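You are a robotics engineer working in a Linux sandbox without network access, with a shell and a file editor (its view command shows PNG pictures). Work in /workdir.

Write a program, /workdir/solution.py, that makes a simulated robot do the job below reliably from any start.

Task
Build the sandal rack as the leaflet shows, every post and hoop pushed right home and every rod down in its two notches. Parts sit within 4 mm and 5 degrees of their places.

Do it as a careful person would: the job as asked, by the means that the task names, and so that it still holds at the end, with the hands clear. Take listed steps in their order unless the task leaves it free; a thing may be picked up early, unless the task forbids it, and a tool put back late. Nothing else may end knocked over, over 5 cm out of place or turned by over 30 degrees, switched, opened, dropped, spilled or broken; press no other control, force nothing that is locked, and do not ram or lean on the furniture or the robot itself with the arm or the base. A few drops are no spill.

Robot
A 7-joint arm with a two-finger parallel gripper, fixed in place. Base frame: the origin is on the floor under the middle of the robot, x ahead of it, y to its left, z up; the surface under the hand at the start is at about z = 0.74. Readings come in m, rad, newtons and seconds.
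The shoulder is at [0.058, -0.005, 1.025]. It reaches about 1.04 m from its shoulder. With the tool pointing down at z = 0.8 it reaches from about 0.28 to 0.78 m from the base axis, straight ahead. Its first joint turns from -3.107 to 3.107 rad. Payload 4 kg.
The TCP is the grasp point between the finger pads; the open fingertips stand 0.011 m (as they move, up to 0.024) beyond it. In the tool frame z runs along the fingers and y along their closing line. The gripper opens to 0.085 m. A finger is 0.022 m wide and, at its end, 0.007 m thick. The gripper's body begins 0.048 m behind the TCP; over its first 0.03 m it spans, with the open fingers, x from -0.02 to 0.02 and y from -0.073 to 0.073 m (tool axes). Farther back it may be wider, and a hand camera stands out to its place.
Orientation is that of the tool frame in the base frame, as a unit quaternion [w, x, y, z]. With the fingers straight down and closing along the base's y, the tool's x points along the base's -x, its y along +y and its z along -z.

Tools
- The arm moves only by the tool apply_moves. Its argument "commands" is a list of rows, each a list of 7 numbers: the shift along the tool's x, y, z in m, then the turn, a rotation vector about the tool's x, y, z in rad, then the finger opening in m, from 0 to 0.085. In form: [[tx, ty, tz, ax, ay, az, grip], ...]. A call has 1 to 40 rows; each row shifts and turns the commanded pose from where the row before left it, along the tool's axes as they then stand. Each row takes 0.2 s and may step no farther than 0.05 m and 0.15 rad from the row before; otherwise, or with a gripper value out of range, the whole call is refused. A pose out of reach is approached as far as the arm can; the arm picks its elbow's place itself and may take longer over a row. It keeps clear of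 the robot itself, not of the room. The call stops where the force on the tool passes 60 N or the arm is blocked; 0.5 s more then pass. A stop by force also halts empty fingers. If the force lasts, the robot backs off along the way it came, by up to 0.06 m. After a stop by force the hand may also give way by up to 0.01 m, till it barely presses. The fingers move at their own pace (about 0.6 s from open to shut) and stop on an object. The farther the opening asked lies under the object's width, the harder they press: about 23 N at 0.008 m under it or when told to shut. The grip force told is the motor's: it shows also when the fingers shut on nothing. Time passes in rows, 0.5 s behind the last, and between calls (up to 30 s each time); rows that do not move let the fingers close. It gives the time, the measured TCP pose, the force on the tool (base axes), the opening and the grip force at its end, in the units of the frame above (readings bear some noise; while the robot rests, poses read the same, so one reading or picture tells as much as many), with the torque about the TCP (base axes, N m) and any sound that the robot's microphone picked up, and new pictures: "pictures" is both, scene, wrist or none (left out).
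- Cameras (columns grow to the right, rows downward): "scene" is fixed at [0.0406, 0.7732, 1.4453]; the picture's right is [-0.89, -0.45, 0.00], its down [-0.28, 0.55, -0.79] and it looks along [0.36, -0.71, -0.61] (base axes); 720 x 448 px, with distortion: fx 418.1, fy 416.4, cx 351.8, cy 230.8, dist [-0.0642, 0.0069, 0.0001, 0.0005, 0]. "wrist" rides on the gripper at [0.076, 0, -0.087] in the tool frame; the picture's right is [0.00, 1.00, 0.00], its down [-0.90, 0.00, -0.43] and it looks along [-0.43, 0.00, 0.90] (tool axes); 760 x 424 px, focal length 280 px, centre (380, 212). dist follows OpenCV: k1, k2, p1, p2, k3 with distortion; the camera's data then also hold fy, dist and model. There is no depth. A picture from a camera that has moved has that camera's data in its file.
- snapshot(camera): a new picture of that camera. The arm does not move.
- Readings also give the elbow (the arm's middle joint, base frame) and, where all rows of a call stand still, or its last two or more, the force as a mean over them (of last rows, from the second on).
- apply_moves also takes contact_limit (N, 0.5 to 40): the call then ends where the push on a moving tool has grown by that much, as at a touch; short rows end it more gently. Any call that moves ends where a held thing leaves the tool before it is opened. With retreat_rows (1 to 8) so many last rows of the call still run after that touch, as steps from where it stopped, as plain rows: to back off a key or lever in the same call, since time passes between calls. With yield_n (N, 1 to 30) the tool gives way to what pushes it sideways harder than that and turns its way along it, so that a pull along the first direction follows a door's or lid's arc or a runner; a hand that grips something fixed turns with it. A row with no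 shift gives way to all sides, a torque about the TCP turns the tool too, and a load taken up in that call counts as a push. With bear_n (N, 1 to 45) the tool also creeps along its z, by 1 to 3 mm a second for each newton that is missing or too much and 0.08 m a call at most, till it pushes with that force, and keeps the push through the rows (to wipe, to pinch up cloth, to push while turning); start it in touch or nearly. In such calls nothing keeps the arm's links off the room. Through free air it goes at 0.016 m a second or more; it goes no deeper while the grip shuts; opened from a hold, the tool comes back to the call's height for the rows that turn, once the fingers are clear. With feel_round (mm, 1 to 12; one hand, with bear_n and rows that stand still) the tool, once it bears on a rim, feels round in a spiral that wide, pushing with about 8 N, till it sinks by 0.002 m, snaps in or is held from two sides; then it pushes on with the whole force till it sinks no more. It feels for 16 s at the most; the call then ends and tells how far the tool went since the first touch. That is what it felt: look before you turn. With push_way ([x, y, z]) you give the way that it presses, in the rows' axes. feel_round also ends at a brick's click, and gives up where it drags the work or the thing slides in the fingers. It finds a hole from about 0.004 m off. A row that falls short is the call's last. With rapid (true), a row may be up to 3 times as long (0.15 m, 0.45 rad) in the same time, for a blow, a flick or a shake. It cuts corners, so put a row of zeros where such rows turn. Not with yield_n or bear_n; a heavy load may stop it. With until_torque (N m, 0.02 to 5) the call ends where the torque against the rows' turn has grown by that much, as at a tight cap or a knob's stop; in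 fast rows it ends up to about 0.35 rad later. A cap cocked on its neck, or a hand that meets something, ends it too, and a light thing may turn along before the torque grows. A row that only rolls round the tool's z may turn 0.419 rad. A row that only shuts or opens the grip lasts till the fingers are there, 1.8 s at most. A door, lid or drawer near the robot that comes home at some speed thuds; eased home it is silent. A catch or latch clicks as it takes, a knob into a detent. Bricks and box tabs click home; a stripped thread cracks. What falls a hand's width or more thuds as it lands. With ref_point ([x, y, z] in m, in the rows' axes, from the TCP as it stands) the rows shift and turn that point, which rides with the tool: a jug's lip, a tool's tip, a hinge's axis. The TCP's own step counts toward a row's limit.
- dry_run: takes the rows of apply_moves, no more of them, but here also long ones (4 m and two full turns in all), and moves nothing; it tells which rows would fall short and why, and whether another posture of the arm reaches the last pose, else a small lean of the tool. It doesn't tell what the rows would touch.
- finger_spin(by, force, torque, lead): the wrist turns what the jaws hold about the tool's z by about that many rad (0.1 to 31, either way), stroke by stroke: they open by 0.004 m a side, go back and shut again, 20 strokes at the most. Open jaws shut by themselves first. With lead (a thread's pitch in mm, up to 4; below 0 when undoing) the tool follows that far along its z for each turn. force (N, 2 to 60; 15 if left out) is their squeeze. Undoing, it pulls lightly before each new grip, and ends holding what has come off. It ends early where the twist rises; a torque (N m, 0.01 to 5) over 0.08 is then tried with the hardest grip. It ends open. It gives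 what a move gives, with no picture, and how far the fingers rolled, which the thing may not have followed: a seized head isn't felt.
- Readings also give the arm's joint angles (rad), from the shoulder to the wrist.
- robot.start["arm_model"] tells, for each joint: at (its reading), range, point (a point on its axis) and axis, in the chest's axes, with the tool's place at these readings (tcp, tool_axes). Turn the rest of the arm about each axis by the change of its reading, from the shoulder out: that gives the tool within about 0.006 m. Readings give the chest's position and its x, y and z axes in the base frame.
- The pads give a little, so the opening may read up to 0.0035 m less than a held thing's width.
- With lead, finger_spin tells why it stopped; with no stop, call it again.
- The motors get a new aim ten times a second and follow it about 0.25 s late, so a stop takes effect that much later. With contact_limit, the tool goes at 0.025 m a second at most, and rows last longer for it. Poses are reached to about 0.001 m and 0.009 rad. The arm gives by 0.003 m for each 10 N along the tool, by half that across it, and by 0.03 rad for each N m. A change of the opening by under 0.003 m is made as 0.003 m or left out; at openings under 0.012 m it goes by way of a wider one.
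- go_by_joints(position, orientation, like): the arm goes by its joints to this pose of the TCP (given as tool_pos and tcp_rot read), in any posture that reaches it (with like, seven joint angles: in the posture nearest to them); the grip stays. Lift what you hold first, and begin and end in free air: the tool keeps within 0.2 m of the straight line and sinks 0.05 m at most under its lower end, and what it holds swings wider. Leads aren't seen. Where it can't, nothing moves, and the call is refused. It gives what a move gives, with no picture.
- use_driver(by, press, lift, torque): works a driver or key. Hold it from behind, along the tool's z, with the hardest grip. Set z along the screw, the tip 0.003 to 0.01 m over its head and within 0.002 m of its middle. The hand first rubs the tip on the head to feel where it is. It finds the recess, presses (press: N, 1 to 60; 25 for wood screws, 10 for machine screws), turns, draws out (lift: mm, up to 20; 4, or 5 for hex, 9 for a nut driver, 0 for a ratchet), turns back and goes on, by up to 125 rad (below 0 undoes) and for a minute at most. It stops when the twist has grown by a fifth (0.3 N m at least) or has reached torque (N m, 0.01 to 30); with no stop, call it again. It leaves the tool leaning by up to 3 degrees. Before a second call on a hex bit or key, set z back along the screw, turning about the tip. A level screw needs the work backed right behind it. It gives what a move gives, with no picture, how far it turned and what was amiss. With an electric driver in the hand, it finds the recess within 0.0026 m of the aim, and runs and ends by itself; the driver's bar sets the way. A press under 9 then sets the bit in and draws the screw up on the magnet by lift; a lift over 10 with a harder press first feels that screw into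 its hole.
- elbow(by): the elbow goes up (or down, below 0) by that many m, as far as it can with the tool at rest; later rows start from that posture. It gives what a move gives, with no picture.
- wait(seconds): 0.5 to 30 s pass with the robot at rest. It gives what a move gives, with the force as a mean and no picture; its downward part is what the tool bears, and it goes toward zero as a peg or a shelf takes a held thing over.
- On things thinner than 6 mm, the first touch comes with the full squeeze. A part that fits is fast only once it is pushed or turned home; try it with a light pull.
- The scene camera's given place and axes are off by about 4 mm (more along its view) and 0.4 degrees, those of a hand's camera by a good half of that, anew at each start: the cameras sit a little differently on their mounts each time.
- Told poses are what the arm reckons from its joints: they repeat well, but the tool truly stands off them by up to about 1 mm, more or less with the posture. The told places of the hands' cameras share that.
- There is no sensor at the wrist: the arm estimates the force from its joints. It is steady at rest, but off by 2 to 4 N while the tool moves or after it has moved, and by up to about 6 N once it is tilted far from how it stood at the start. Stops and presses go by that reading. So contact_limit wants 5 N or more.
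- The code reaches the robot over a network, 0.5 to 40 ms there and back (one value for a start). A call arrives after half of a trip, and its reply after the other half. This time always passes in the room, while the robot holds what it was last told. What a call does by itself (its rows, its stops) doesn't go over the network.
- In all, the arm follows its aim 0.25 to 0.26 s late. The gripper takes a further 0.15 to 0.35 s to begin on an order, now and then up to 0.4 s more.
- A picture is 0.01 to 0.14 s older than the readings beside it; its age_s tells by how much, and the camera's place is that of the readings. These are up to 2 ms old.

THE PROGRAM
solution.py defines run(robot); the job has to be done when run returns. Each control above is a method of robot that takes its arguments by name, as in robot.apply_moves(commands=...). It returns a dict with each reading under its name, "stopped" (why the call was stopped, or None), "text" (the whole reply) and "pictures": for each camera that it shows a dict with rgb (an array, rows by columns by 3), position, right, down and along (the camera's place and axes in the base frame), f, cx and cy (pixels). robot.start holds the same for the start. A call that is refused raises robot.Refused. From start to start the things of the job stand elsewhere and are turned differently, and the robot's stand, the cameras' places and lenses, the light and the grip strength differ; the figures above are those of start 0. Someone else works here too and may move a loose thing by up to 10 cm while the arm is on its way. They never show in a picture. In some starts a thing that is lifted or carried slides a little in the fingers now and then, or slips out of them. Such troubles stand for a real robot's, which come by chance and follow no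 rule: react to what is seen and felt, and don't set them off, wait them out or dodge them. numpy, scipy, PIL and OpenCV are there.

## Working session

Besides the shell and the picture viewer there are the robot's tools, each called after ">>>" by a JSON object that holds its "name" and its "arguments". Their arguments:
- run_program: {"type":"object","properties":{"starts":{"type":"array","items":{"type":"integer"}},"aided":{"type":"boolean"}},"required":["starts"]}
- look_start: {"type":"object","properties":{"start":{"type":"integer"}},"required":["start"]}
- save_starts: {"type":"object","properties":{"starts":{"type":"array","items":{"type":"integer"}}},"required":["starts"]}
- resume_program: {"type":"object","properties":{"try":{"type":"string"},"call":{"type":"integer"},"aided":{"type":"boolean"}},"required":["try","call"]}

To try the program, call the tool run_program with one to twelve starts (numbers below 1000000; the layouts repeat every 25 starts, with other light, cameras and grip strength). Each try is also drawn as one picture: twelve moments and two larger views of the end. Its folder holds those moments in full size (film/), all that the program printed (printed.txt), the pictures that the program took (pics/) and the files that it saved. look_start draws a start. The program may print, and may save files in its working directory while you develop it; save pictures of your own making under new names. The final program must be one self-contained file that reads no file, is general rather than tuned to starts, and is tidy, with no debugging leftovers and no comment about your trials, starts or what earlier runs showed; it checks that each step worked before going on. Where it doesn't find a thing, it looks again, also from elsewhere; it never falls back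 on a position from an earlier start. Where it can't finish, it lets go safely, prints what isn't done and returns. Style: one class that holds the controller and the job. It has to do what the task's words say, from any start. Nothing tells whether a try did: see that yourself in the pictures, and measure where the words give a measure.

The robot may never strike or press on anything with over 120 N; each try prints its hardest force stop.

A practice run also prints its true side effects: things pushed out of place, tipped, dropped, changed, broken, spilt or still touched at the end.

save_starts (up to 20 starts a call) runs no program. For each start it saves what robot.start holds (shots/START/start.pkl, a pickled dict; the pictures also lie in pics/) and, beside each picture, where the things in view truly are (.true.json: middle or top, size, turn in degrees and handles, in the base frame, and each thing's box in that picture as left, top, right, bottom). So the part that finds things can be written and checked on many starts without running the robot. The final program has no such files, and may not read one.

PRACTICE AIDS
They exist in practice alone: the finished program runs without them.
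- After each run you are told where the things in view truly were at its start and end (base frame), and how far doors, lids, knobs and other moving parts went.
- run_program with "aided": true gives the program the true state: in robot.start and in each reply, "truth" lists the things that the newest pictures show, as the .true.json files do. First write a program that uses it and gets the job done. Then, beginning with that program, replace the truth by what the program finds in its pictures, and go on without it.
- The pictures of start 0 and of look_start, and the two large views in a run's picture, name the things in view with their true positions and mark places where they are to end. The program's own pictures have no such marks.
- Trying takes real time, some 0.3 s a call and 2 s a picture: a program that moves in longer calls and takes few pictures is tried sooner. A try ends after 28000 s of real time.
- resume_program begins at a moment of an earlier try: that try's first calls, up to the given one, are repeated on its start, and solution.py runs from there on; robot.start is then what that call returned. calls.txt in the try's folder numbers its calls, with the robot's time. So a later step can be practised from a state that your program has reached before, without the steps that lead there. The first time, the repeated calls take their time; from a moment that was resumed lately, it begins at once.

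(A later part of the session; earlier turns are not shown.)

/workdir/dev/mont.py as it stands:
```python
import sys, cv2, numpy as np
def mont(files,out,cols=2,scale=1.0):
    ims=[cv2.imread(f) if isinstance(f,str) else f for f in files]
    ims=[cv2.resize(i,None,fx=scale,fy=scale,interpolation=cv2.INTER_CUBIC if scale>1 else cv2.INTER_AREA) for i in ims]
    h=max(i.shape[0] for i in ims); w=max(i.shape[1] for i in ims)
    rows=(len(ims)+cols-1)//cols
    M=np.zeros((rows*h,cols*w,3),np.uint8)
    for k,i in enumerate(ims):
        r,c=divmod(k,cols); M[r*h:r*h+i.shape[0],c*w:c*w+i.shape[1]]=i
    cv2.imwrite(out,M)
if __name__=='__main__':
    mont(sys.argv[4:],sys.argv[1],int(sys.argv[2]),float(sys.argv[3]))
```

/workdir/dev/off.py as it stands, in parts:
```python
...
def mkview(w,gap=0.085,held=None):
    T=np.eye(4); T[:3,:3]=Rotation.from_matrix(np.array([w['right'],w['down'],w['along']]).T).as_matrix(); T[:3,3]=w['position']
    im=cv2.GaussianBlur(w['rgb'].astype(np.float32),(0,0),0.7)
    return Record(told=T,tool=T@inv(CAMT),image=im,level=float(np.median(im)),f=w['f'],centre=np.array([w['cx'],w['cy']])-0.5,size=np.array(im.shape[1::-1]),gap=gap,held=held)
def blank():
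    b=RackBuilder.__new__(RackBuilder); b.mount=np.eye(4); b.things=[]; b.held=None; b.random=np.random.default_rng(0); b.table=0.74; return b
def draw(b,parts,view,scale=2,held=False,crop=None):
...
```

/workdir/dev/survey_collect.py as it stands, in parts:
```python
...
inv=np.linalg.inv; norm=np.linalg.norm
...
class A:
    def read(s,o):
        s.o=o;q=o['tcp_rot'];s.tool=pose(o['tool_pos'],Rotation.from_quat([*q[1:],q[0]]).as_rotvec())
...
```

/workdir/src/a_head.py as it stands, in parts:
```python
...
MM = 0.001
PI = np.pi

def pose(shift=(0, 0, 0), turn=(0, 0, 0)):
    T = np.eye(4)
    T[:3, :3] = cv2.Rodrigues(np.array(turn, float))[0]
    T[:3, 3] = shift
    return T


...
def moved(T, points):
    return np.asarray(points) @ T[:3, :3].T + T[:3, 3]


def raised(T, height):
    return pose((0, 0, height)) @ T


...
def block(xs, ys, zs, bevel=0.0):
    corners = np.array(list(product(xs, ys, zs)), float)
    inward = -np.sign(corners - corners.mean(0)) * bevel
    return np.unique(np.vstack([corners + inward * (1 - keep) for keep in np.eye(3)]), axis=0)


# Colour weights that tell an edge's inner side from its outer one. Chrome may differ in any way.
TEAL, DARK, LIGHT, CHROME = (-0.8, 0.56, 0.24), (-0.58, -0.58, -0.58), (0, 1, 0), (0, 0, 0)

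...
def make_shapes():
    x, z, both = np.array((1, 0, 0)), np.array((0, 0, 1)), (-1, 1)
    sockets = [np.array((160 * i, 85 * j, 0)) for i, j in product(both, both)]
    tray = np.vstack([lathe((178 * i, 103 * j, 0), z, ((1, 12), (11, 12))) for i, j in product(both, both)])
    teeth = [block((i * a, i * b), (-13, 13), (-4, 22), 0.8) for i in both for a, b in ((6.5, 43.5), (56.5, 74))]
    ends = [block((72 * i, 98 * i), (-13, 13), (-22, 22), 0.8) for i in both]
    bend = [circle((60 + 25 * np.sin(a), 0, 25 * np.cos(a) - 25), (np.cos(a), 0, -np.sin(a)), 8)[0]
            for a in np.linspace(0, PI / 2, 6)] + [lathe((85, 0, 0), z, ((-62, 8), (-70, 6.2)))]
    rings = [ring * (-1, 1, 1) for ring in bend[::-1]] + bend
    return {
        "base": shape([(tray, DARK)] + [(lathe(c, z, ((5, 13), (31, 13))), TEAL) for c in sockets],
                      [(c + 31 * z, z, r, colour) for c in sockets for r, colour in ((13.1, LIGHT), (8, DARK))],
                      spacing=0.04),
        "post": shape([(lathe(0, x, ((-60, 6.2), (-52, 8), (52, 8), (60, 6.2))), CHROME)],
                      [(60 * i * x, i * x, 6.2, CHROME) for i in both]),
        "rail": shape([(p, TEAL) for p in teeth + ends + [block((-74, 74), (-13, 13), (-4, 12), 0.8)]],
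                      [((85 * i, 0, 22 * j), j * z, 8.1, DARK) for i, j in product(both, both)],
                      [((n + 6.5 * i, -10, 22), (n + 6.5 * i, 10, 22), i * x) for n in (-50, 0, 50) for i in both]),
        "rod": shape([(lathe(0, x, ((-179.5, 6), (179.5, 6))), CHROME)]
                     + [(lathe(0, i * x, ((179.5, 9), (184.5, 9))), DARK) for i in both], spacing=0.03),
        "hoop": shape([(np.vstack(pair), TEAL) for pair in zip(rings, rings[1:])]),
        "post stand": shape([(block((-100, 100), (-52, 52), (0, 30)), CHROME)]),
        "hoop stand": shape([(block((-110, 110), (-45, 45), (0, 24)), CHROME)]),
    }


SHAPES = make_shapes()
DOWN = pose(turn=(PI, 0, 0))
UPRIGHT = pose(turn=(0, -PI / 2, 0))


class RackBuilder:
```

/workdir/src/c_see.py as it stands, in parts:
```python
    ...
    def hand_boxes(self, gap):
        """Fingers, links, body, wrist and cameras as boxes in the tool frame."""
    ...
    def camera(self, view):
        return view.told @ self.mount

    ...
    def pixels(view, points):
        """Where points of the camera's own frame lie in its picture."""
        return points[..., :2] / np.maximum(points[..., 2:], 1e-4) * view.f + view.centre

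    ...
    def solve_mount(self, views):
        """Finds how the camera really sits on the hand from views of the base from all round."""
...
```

View /workdir/pics/a.png

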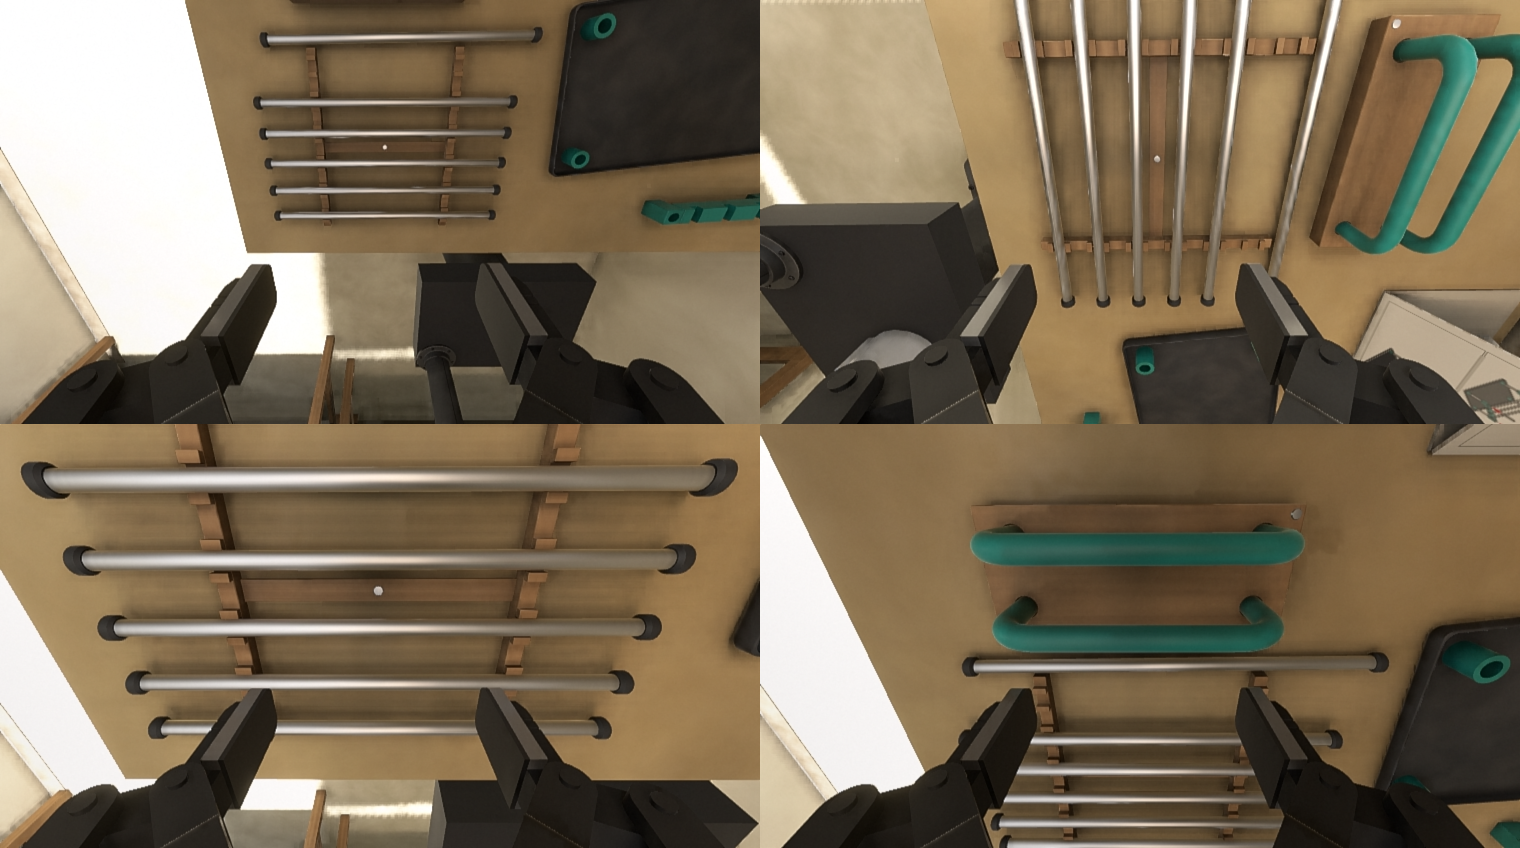

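View /workdir/pics/b.png

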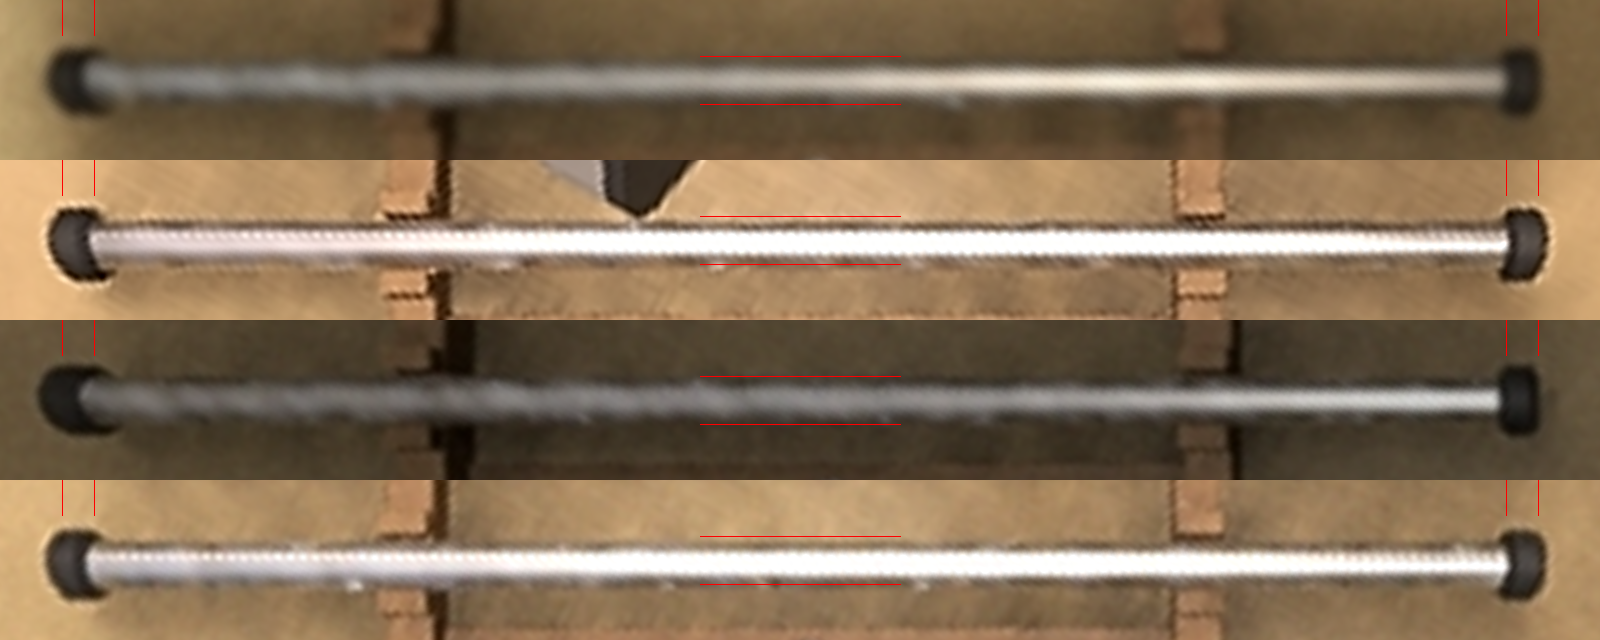

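```bash
cd /workdir
python3 - <<'E'
p='/workdir/src/a_head.py'; s=open(p).read()
s=s.replace("""TEAL, DARK, LIGHT, CHROME = (-0.8, 0.56, 0.24), (-0.58, -0.58, -0.58), (0, 1, 0), (0, 0, 0)""",
"""TEAL, DARK, LIGHT = (-0.8, 0.56, 0.24), (-0.58, -0.58, -0.58), (0, 1, 0)
SHEEN, CHROME = (-0.3, 0, 0.95), (0, 0, 0)""")
s=s.replace("""((-179.5, 6), (179.5, 6))), CHROME)]""","""((-176.5, 4.5), (176.5, 4.5))), SHEEN)]""").replace("((179.5, 9), (184.5, 9))","((176.5, 9), (183.5, 9), (184.5, 8))")
s=s.replace("""UPRIGHT = pose(turn=(0, -PI / 2, 0))
""","""UPRIGHT = pose(turn=(0, -PI / 2, 0))


def lying(height, *rolls):
    return [pose((0, 0, height * MM), (np.radians(roll), 0, 0)) for roll in rolls]


RESTS = {"base": lying(0, 0), "post": [raised(UPRIGHT, 0.066)] + lying(9, 0), "rod": lying(15, 0),
         "rail": lying(22, 0, 180) + lying(13, 90, -90), "hoop": lying(76, 0) + lying(9, 90, -90)}
""")
open(p,'w').write(s)
E
cat > src/d_find.py <<'E'

    # ---------------------------------------------------------------- finding things

    def cue(self, view, teal):
        """How teal, or else how shiny, each pixel is; and its weight, which is nil on the hand."""
        red, green, blue = view.image.transpose(2, 0, 1)
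        if teal:
            value = ((green - red) / (green + red + 0.1 * view.level) - 0.04) / 0.1
        else:
            value = cv2.morphologyEx(np.log(blue + 0.1 * view.level), cv2.MORPH_TOPHAT, np.ones((25, 25))) / 0.5
        weight = np.outer(*(np.hanning(n) ** 0.5 for n in view.size[::-1])).astype(np.float32)
        for box in self.hand_boxes(view.gap)[:-3]:
            spots = self.pixels(view, moved(inv(self.camera(view)) @ view.tool, block(*box.T)))
            cv2.fillConvexPoly(weight, cv2.convexHull(np.clip(spots, -5000, 5000).astype(np.int32)), 0)
        return np.dstack([np.clip(value, 0, 1) * weight, weight])

    def chart(self, views, cues, height):
        """The views' cues laid onto a level plane, as a map from above."""
        total = 0
        for view, cue in zip(views, cues):
            back = inv(self.camera(view))
            lens = np.array([(view.f, 0, view.centre[0]), (0, view.f, view.centre[1]), (0, 0, 1)])
            warp = lens @ np.c_[back[:3, :2] * CELL, moved(back, (*CHART_CORNER, height))]
            total = total + cv2.warpPerspective(cue, warp, CHART_SIZE, flags=cv2.INTER_LINEAR | cv2.WARP_INVERSE_MAP)
        return total[..., 0] / (total[..., 1] + 0.1)

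    def guesses(self, kind, views):
        """Poses at which the map from above resembles the top of a part, the likeliest first."""
        cues, found = [self.cue(view, kind not in ("post", "rod")) for view in views], []
        for rest in RESTS[kind]:
            solids = [moved(rest, points) for points, colour in SHAPES[kind].solids if colour != DARK]
            top = max(points[:, 2].max() for points in solids)
            tops = [points[points[:, 2] > top - 0.009, :2] / CELL for points in solids]
            chart = self.chart(views, cues, self.table + top - 0.002)
            radius = int(norm(np.vstack(tops), axis=1).max()) + 8
            best, heading = np.zeros_like(chart), np.zeros_like(chart)
            for yaw in np.arange(0, PI, 3 / (radius - 8)):
                inside = np.zeros((2 * radius + 1,) * 2, np.float32)
                for outline in filter(len, tops):
                    corners = (outline @ pose(turn=(0, 0, yaw))[:2, :2].T + radius) * 16
                    cv2.fillConvexPoly(inside, cv2.convexHull(corners.round().astype(np.int32)), 1, shift=4)
                around = cv2.dilate(inside, np.ones((11, 11))) - cv2.dilate(inside, np.ones((3, 3)))
                score = cv2.filter2D(chart, -1, inside / inside.sum() - around / around.sum())
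                heading[score > best] = yaw
                best = np.maximum(best, score)
            for row, column in np.argwhere((best > 0.2) & (best == cv2.dilate(best, np.ones((11, 11))))):
                place = (*(CHART_CORNER + CELL * np.array((column, row))), self.table)
                found.append((best[row, column], pose(place, (0, 0, heading[row, column])) @ rest))
        return sorted(found, key=lambda item: -item[0])
E
sed -i 's/^PI = np.pi$/PI = np.pi\nCELL, CHART_CORNER, CHART_SIZE = 0.002, (0.1, -0.95), (430, 900)/' src/a_head.py
cat > dev/t7.py <<'E'
from off import *
ims=[]
for st in (14,17,18,21,523,1011):
    L=pickle.load(open(f'/workdir/runs/009_start{st}/log.pkl','rb'))
    b=blank(); _,TR=pickle.load(open(f'/workdir/runs/009_start{st}/cal.pkl','rb'))
    V={k:mkview(o['pictures']['wrist']) for k,o in L.items()}; SV=[V[f'sv{i}'] for i in range(8)]
    g=b.guesses('base',SV); print(st,'base',[round(float(s),2) for s,T in g[:5]],g[0][1][:3,3]*1e3)
    b.base=Record(kind='base',pose=g[0][1]); b.things=[b.base]
    ok=b.solve_mount([V[f'ca{i}'] for i in (0,1,2,3)]+SV)
    for kind,n,sp in (('rail',4,(.003,.003,.002,0,0,.02)),('rod',6,(.004,.003,.003,0,.01,.02)),('hoop',2,(.003,.003,.003,0.03,0,.02)),('post',8,(0.002,.002,.002,0,.01,.01))):
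        t=time.time(); g=b.guesses(kind,SV); t=time.time()-t; R=[]
        for s,T in g[:24]:
            p=Record(kind=kind,pose=T); p.pose,p.q=b.fit(p,SV,sp); p.s=s; R.append(p)
        R.sort(key=lambda p:-p.q-p.s)
        print(' ',kind,len(g),round(t,1),' '.join(f'{p.s*100:.0f}/{p.q*100:.0f}'+('|' if i==n-1 else '') for i,p in enumerate(R[:n+5])))
        b.things+=R[:n]
        if kind in('rod','hoop'): print('     z',np.array([p.pose[2,3] for p in R[:n]])*1e3-b.table*1e3)
    if st in(18,523): ims+=[draw(b,[(p,p.pose) for p in b.things if p.kind in ks],V[k],3,crop=(800,600)) for k,ks in(('sv2',['hoop']),('sv7',['post']))]
mont(ims,'/workdir/pics/a.png',2)
E
cd dev; python3 t7.py
```

```text
14 base [0.78, 0.45, 0.39, 0.39, 0.39] [ 508. -102.  740.]
  rail 275 2.3 67/88 71/82 65/88 66/85| 67/57 73/49 69/43 51/57 70/36
  rod 21 1.7 69/70 69/71 72/68 68/67 64/71 56/56| 37/35 33/36 20/42 25/33 22/34
     z [15.57 14.37 15.88 15.44 15.24  9.8 ]
  hoop 31 1.9 68/77 68/72| 54/30 40/18 46/7 36/17 33/19
     z [74.75 75.12]
  post 252 0.7 60/84 60/77 49/79 49/76 50/69 59/57 47/66 58/45| 51/48 66/28 58/35 51/41 59/31
17 base [0.77, 0.49, 0.4, 0.39, 0.38] [ 464. -138.  740.]
  rail 254 2.5 72/92 65/96 65/91 66/88| 59/73 67/64 55/65 68/50 60/56
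  rod 30 1.7 51/74 45/75 44/74 48/70 44/73 34/74| 38/40 42/36 35/39 33/41 30/41
     z [15.86 16.31 16.33 15.96  7.82  9.95]
  hoop 35 2.0 69/91 69/90| 55/16 40/24 45/17 41/19 34/21
     z [75.92 75.7 ]
  post 247 0.7 46/83 43/84 44/83 45/77 67/37 59/39 43/51 41/50| 50/37 48/36 58/24 54/26 53/25
18 base [0.77, 0.39, 0.39, 0.38, 0.38] [474.  26. 740.]
  rail 251 2.4 71/94 73/89 64/90 66/88| 60/66 59/66 69/52 63/56 59/57
  rod 36 1.6 63/83 63/83 68/75 61/78 60/74 58/72| 56/45 57/44 36/42 34/43 32/45
     z [12.5  16.51 16.15 16.59 16.59  8.22]
  hoop 45 2.0 73/88 69/88| 47/20 41/22 43/15 41/15 35/21
     z [75.18 74.65]
  post 263 0.7 51/86 48/83 46/80 46/74 56/64 58/51 53/51 60/39| 48/50 52/44 51/45 46/48 51/41
21 base [0.7, 0.38, 0.38, 0.36, 0.36] [ 416. -120.  740.]
  rail 283 2.7 68/95 66/94 71/90 66/93| 66/58 59/63 57/64 67/52 65/53
  rod 24 1.7 60/73 59/72 55/74 49/76 56/67 55/43| 33/62 49/42 38/45 37/40 25/46
     z [16.3  15.92 16.18  7.54 15.81 13.25]
  hoop 41 2.2 70/91 69/90| 32/30 36/24 35/22 29/26 36/18
     z [75.91 75.71]
  post 237 0.7 50/87 50/75 44/81 58/45 41/50 51/39 53/36 47/41| 43/42 65/18 63/19 48/33 41/40
523 base [0.67, 0.39, 0.38, 0.34, 0.3] [448. -38. 740.]
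  rail 256 2.5 69/90 66/92 62/93 63/73| 68/58 60/60 65/49 67/46 58/54
  rod 25 1.6 59/75 56/77 56/74 60/69 57/70 53/68| 51/43 55/38 51/41 52/39 49/34
     z [16.89 16.5  16.71 15.79 16.54 16.77]
  hoop 29 2.0 71/88 69/90| 54/22 49/21 49/19 44/16 40/17
     z [76.21 76.08]
  post 261 0.7 56/78 47/83 44/84 54/43 42/54 50/42 50/40 52/37| 52/36 61/26 53/33 41/39 48/32
1011 base [0.72, 0.4, 0.4, 0.37, 0.34] [ 398. -170.  740.]
  rail 279 2.3 67/92 69/90 66/92 54/89| 66/63 63/65 58/64 65/54 65/54
  rod 31 1.5 66/72 65/73 64/73 62/73 62/70 44/64| 48/51 55/43 58/34 55/33 36/46
     z [15.45 15.8  16.51 15.22 15.94 12.36]
  hoop 27 1.8 66/89 68/87| 40/22 29/29 40/17 32/24 38/16
     z [75.33 74.97]
  post 270 0.6 53/81 61/68 47/78 41/80 43/72 40/72 65/28 50/41| 50/40 42/43 50/34 40/44 55/26
```

View /workdir/pics/a.png

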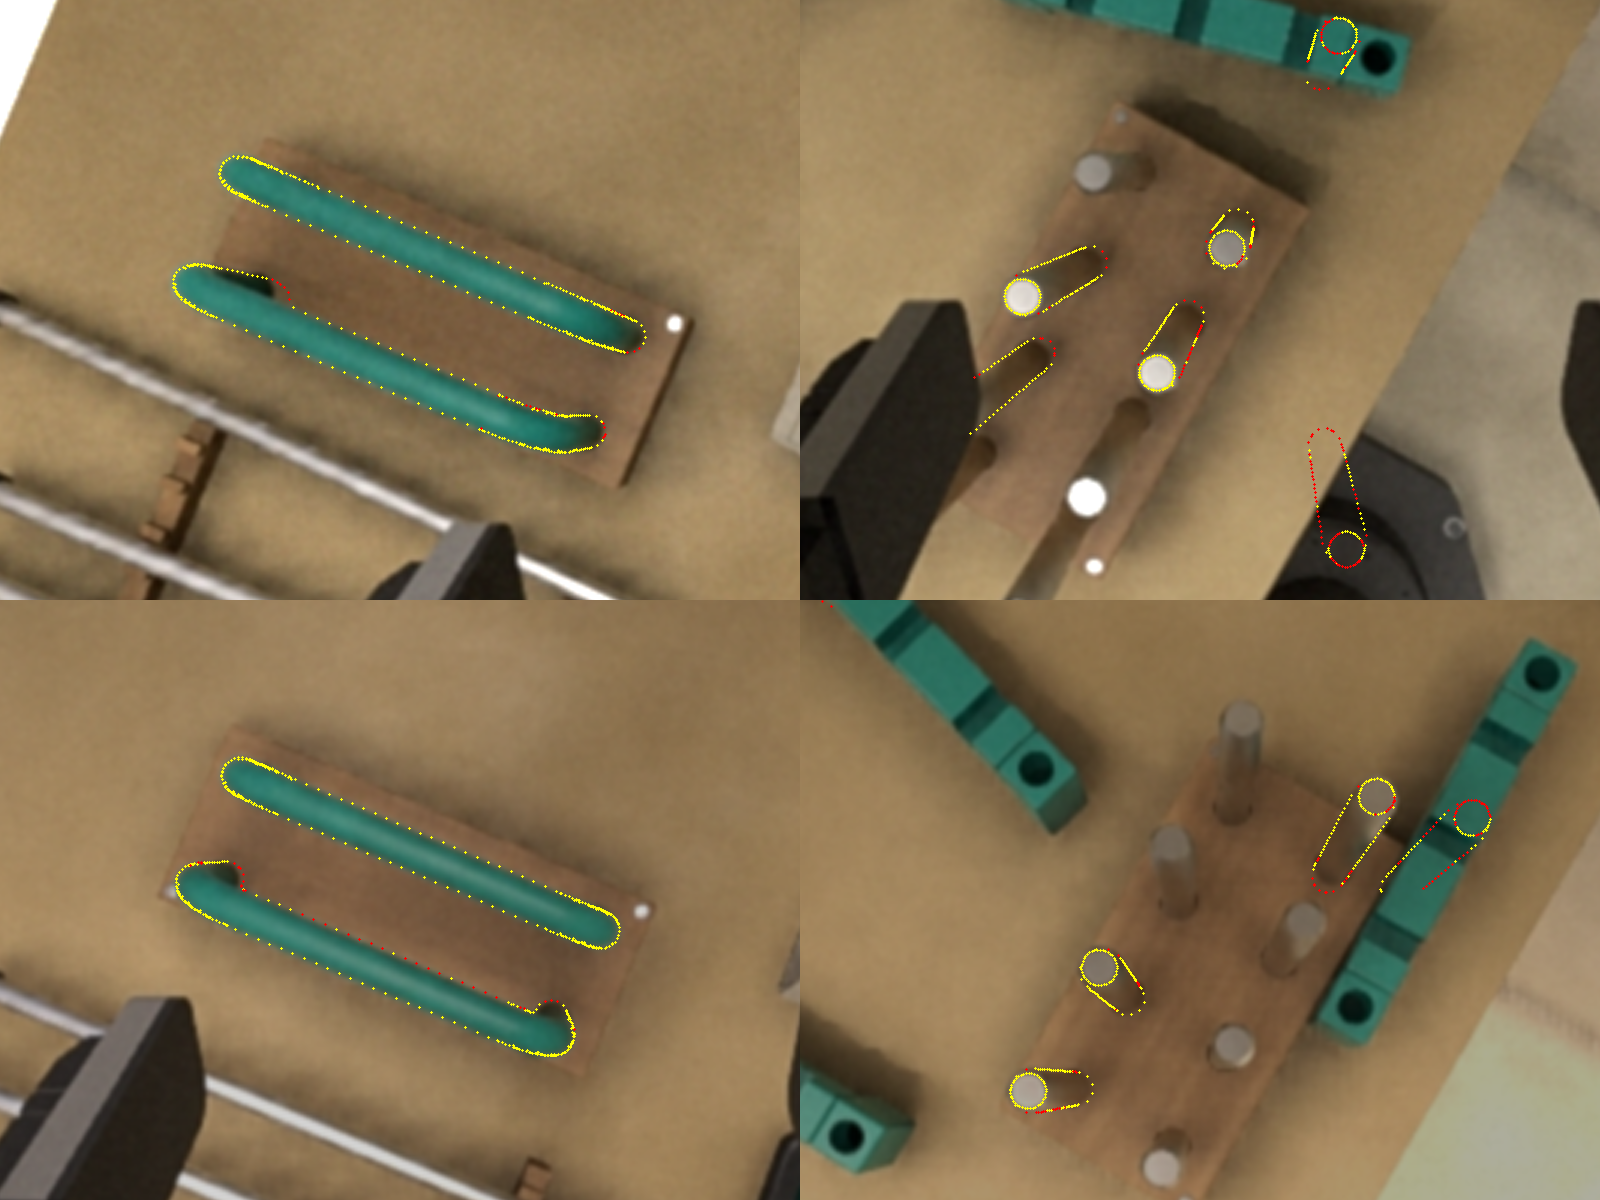

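```bash
cd /workdir; python3 - <<'E'
import pickle
s=pickle.load(open('shots/3/start.pkl','rb'))
for k,v in s['arm_model'].items():
    if isinstance(v,list) and isinstance(v[0],dict):
        for j in v: print(j)
    else: print(k,v)
print([k for k in s])
import numpy as np
for i in range(0,25,3):
    s=pickle.load(open(f'shots/{i}/start.pkl','rb')); print(i,s['chest position'],s['chest axes'][0],s['tool_pos'],s['arm_model']['joints'][1]['point'] if 'joints' in s['arm_model'] else '')
E
grep -h "stopped" runs/00[678]*/printed.txt | head -3; head -c 1200 runs/008_start0/calls.txt
```

```text
at [-0.7648, 0.40753, 0.05253, 1.5132, -0.02234, 1.22156, -2.31989]
range [[-3.05433, 3.05433], [-2.19911, 2.19911], [-3.05433, 3.05433], [0.03491, 2.53073], [-3.05433, 3.05433], [-2.04204, 2.04204], [-3.05433, 3.05433]]
point [[0.06, 0.0, -0.1284], [0.0563, -0.0039, 0.0], [0.112, -0.0662, 0.1931], [0.1768, -0.1196, 0.3862], [0.315, -0.2585, 0.3147], [0.383, -0.3312, 0.2784], [0.3831, -0.331, 0.111]]
axis [[0.0, 0.0, 1.0], [0.6924, 0.7215, 0.0], [-0.286, 0.2745, -0.9181], [0.7262, 0.6871, -0.0208], [-0.6406, 0.6874, 0.3423], [0.7317, 0.6817, 0.0002], [-0.0001, -0.0002, 1.0]]
slides [False, False, False, False, False, False, False]
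tcp [0.3831, -0.331, -0.0311]
tool_axes [[-1.0, -0.001, -0.0001], [-0.001, 1.0, 0.0002], [0.0001, 0.0002, -1.0]]
['stopped', 'text', 'time', 'tool_pos', 'tcp_rot', 'wrist_force', 'torque', 'finger_gap', 'gripper_force', 'joint angles', 'elbow', 'chest position', 'chest axes', 'pictures', 'arm_model']
0 [0.0001, 0.0001, 1.0248] [1.0, 0.0004, 0.0] [0.5386, 0.0721, 1.012] 
3 [-0.0001, 0.0, 1.0249] [1.0, 0.0004, 0.0] [0.3832, -0.3309, 0.9937] 
6 [0.0001, 0.0, 1.0247] [1.0, 0.0004, 0.0] [0.4364, 0.2165, 0.9982] 
9 [-0.0001, 0.0, 1.0248] [1.0, 0.0004, 0.0] [0.296, -0.3516, 1.0565] 
12 [0.0, -0.0001, 1.0248] [1.0, 0.0004, 0.0] [0.4513, 0.0877, 1.085] 
15 [-0.0, -0.0, 1.0248] [1.0, 0.0004, 0.0] [0.4313, -0.1986, 1.0559] 
18 [-0.0001, -0.0001, 1.0248] [1.0, 0.0, 0.0] [0.5242, -0.1459, 0.9797] 
21 [0.0, 0.0, 1.0249] [1.0, 0.0004, 0.0] [0.4845, -0.2464, 1.0344] 
24 [0.0001, -0.0, 1.0248] [1.0, 0.0004, 0.0] [0.4371, 0.3241, 0.986] 
touch [418.1  -1.2 878. ] err [ 1.7  0.5 33. ] [-4. -4. -4.] F [0.3, 0.7, 0.6] T [-0.07, 0.12, 0.22] g 0.0161 18.8 t 23.3 stopped in row 6: the force on the tool changed by as much as was asked; the commanded pose now lies on the row's line, as far along as the tool got ["stopped in row 6: the force on the tool changed by as much as was asked; the commanded pose now lies on the row's line, as far along as the tool got"]
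touch [ 457.7 -319.8  878.3] err [ 0.5 -0.5 33.3] [ 0.  0. -2.] F [0.9, 0.4, 0.2] T [-0.22, 0.18, 0.26] g 0.0161 20.1 t 111.3 stopped in row 7: the force on the tool changed by as much as was asked; the commanded pose now lies on the row's line, as far along as the tool got ["stopped in row 7: the force on the tool changed by as much as was asked; the commanded pose now lies on the row's line, as far along as the tool got"]
top [ 455.9 -316.7  888.9] err [ 0.7  2.6 18.9] [10.  4. 10.] F [1.2, 0.5, 1.6] T [-0.14, 0.13, 0.29] g 0.0 18.3 t 137.1 stopped in row 12: the force on the tool changed by as much as was asked; the commanded pose now lies on the row's line, as far along as the tool got ["stopped in row 12: the force on the tool changed by as much as was asked; the commanded pose now lies on the row's line, as far along as the tool got"]
1 7.7 s go_by_joints
2 10.9 s apply_moves
3 13.0 s apply_moves
4 14.1 s apply_moves
5 14.1 s snapshot
6 16.0 s apply_moves
7 17.8 s apply_moves
8 21.5 s apply_moves
9 22.8 s apply_moves
10 22.8 s snapshot
11 24.5 s apply_moves
12 25.4 s apply_moves
13 26.3 s apply_moves
14 27.8 s apply_moves
15 29.0 s apply_moves
16 30.1 s apply_moves
17 31.2 s apply_moves
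18 32.3 s apply_moves
19 33.4 s apply_moves
20 34.5 s apply_moves
21 35.6 s apply_moves
22 36.7 s apply_moves
23 37.8 s apply_moves
24 38.9 s apply_moves
25 40.0 s apply_moves
26 41.2 s apply_moves
27 42.3 s apply_moves
28 43.4 s apply_moves
29 44.5 s apply_moves
30 45.6 s apply_moves
31 46.7 s apply_moves
32 47.8 s apply_moves
33 48.9 s apply_moves
34 48.9 s snapshot
35 50.1 s apply_moves
36 51.1 s apply_moves
37 51.1 s snapshot
38 52.4 s apply_moves
39 53.1 s apply_moves
40 55.2 s apply_moves
41 57.5 s apply_moves
42 58.5 s apply_moves
43 61.6 s apply_moves
44 62.9 s apply_moves
45 63.9 s apply_moves
46 64.8 s apply_moves
47 66.1 s apply_moves
48 66.1 s snapshot
49 68.0 s apply_moves
50 69.1 s apply_moves
51 73.1 s apply_moves
52 74.4 s apply_moves
53 74.5 s snapshot
54 76.1 s apply_moves
55 77.0 s apply_moves
56 78.0 s apply_m
```

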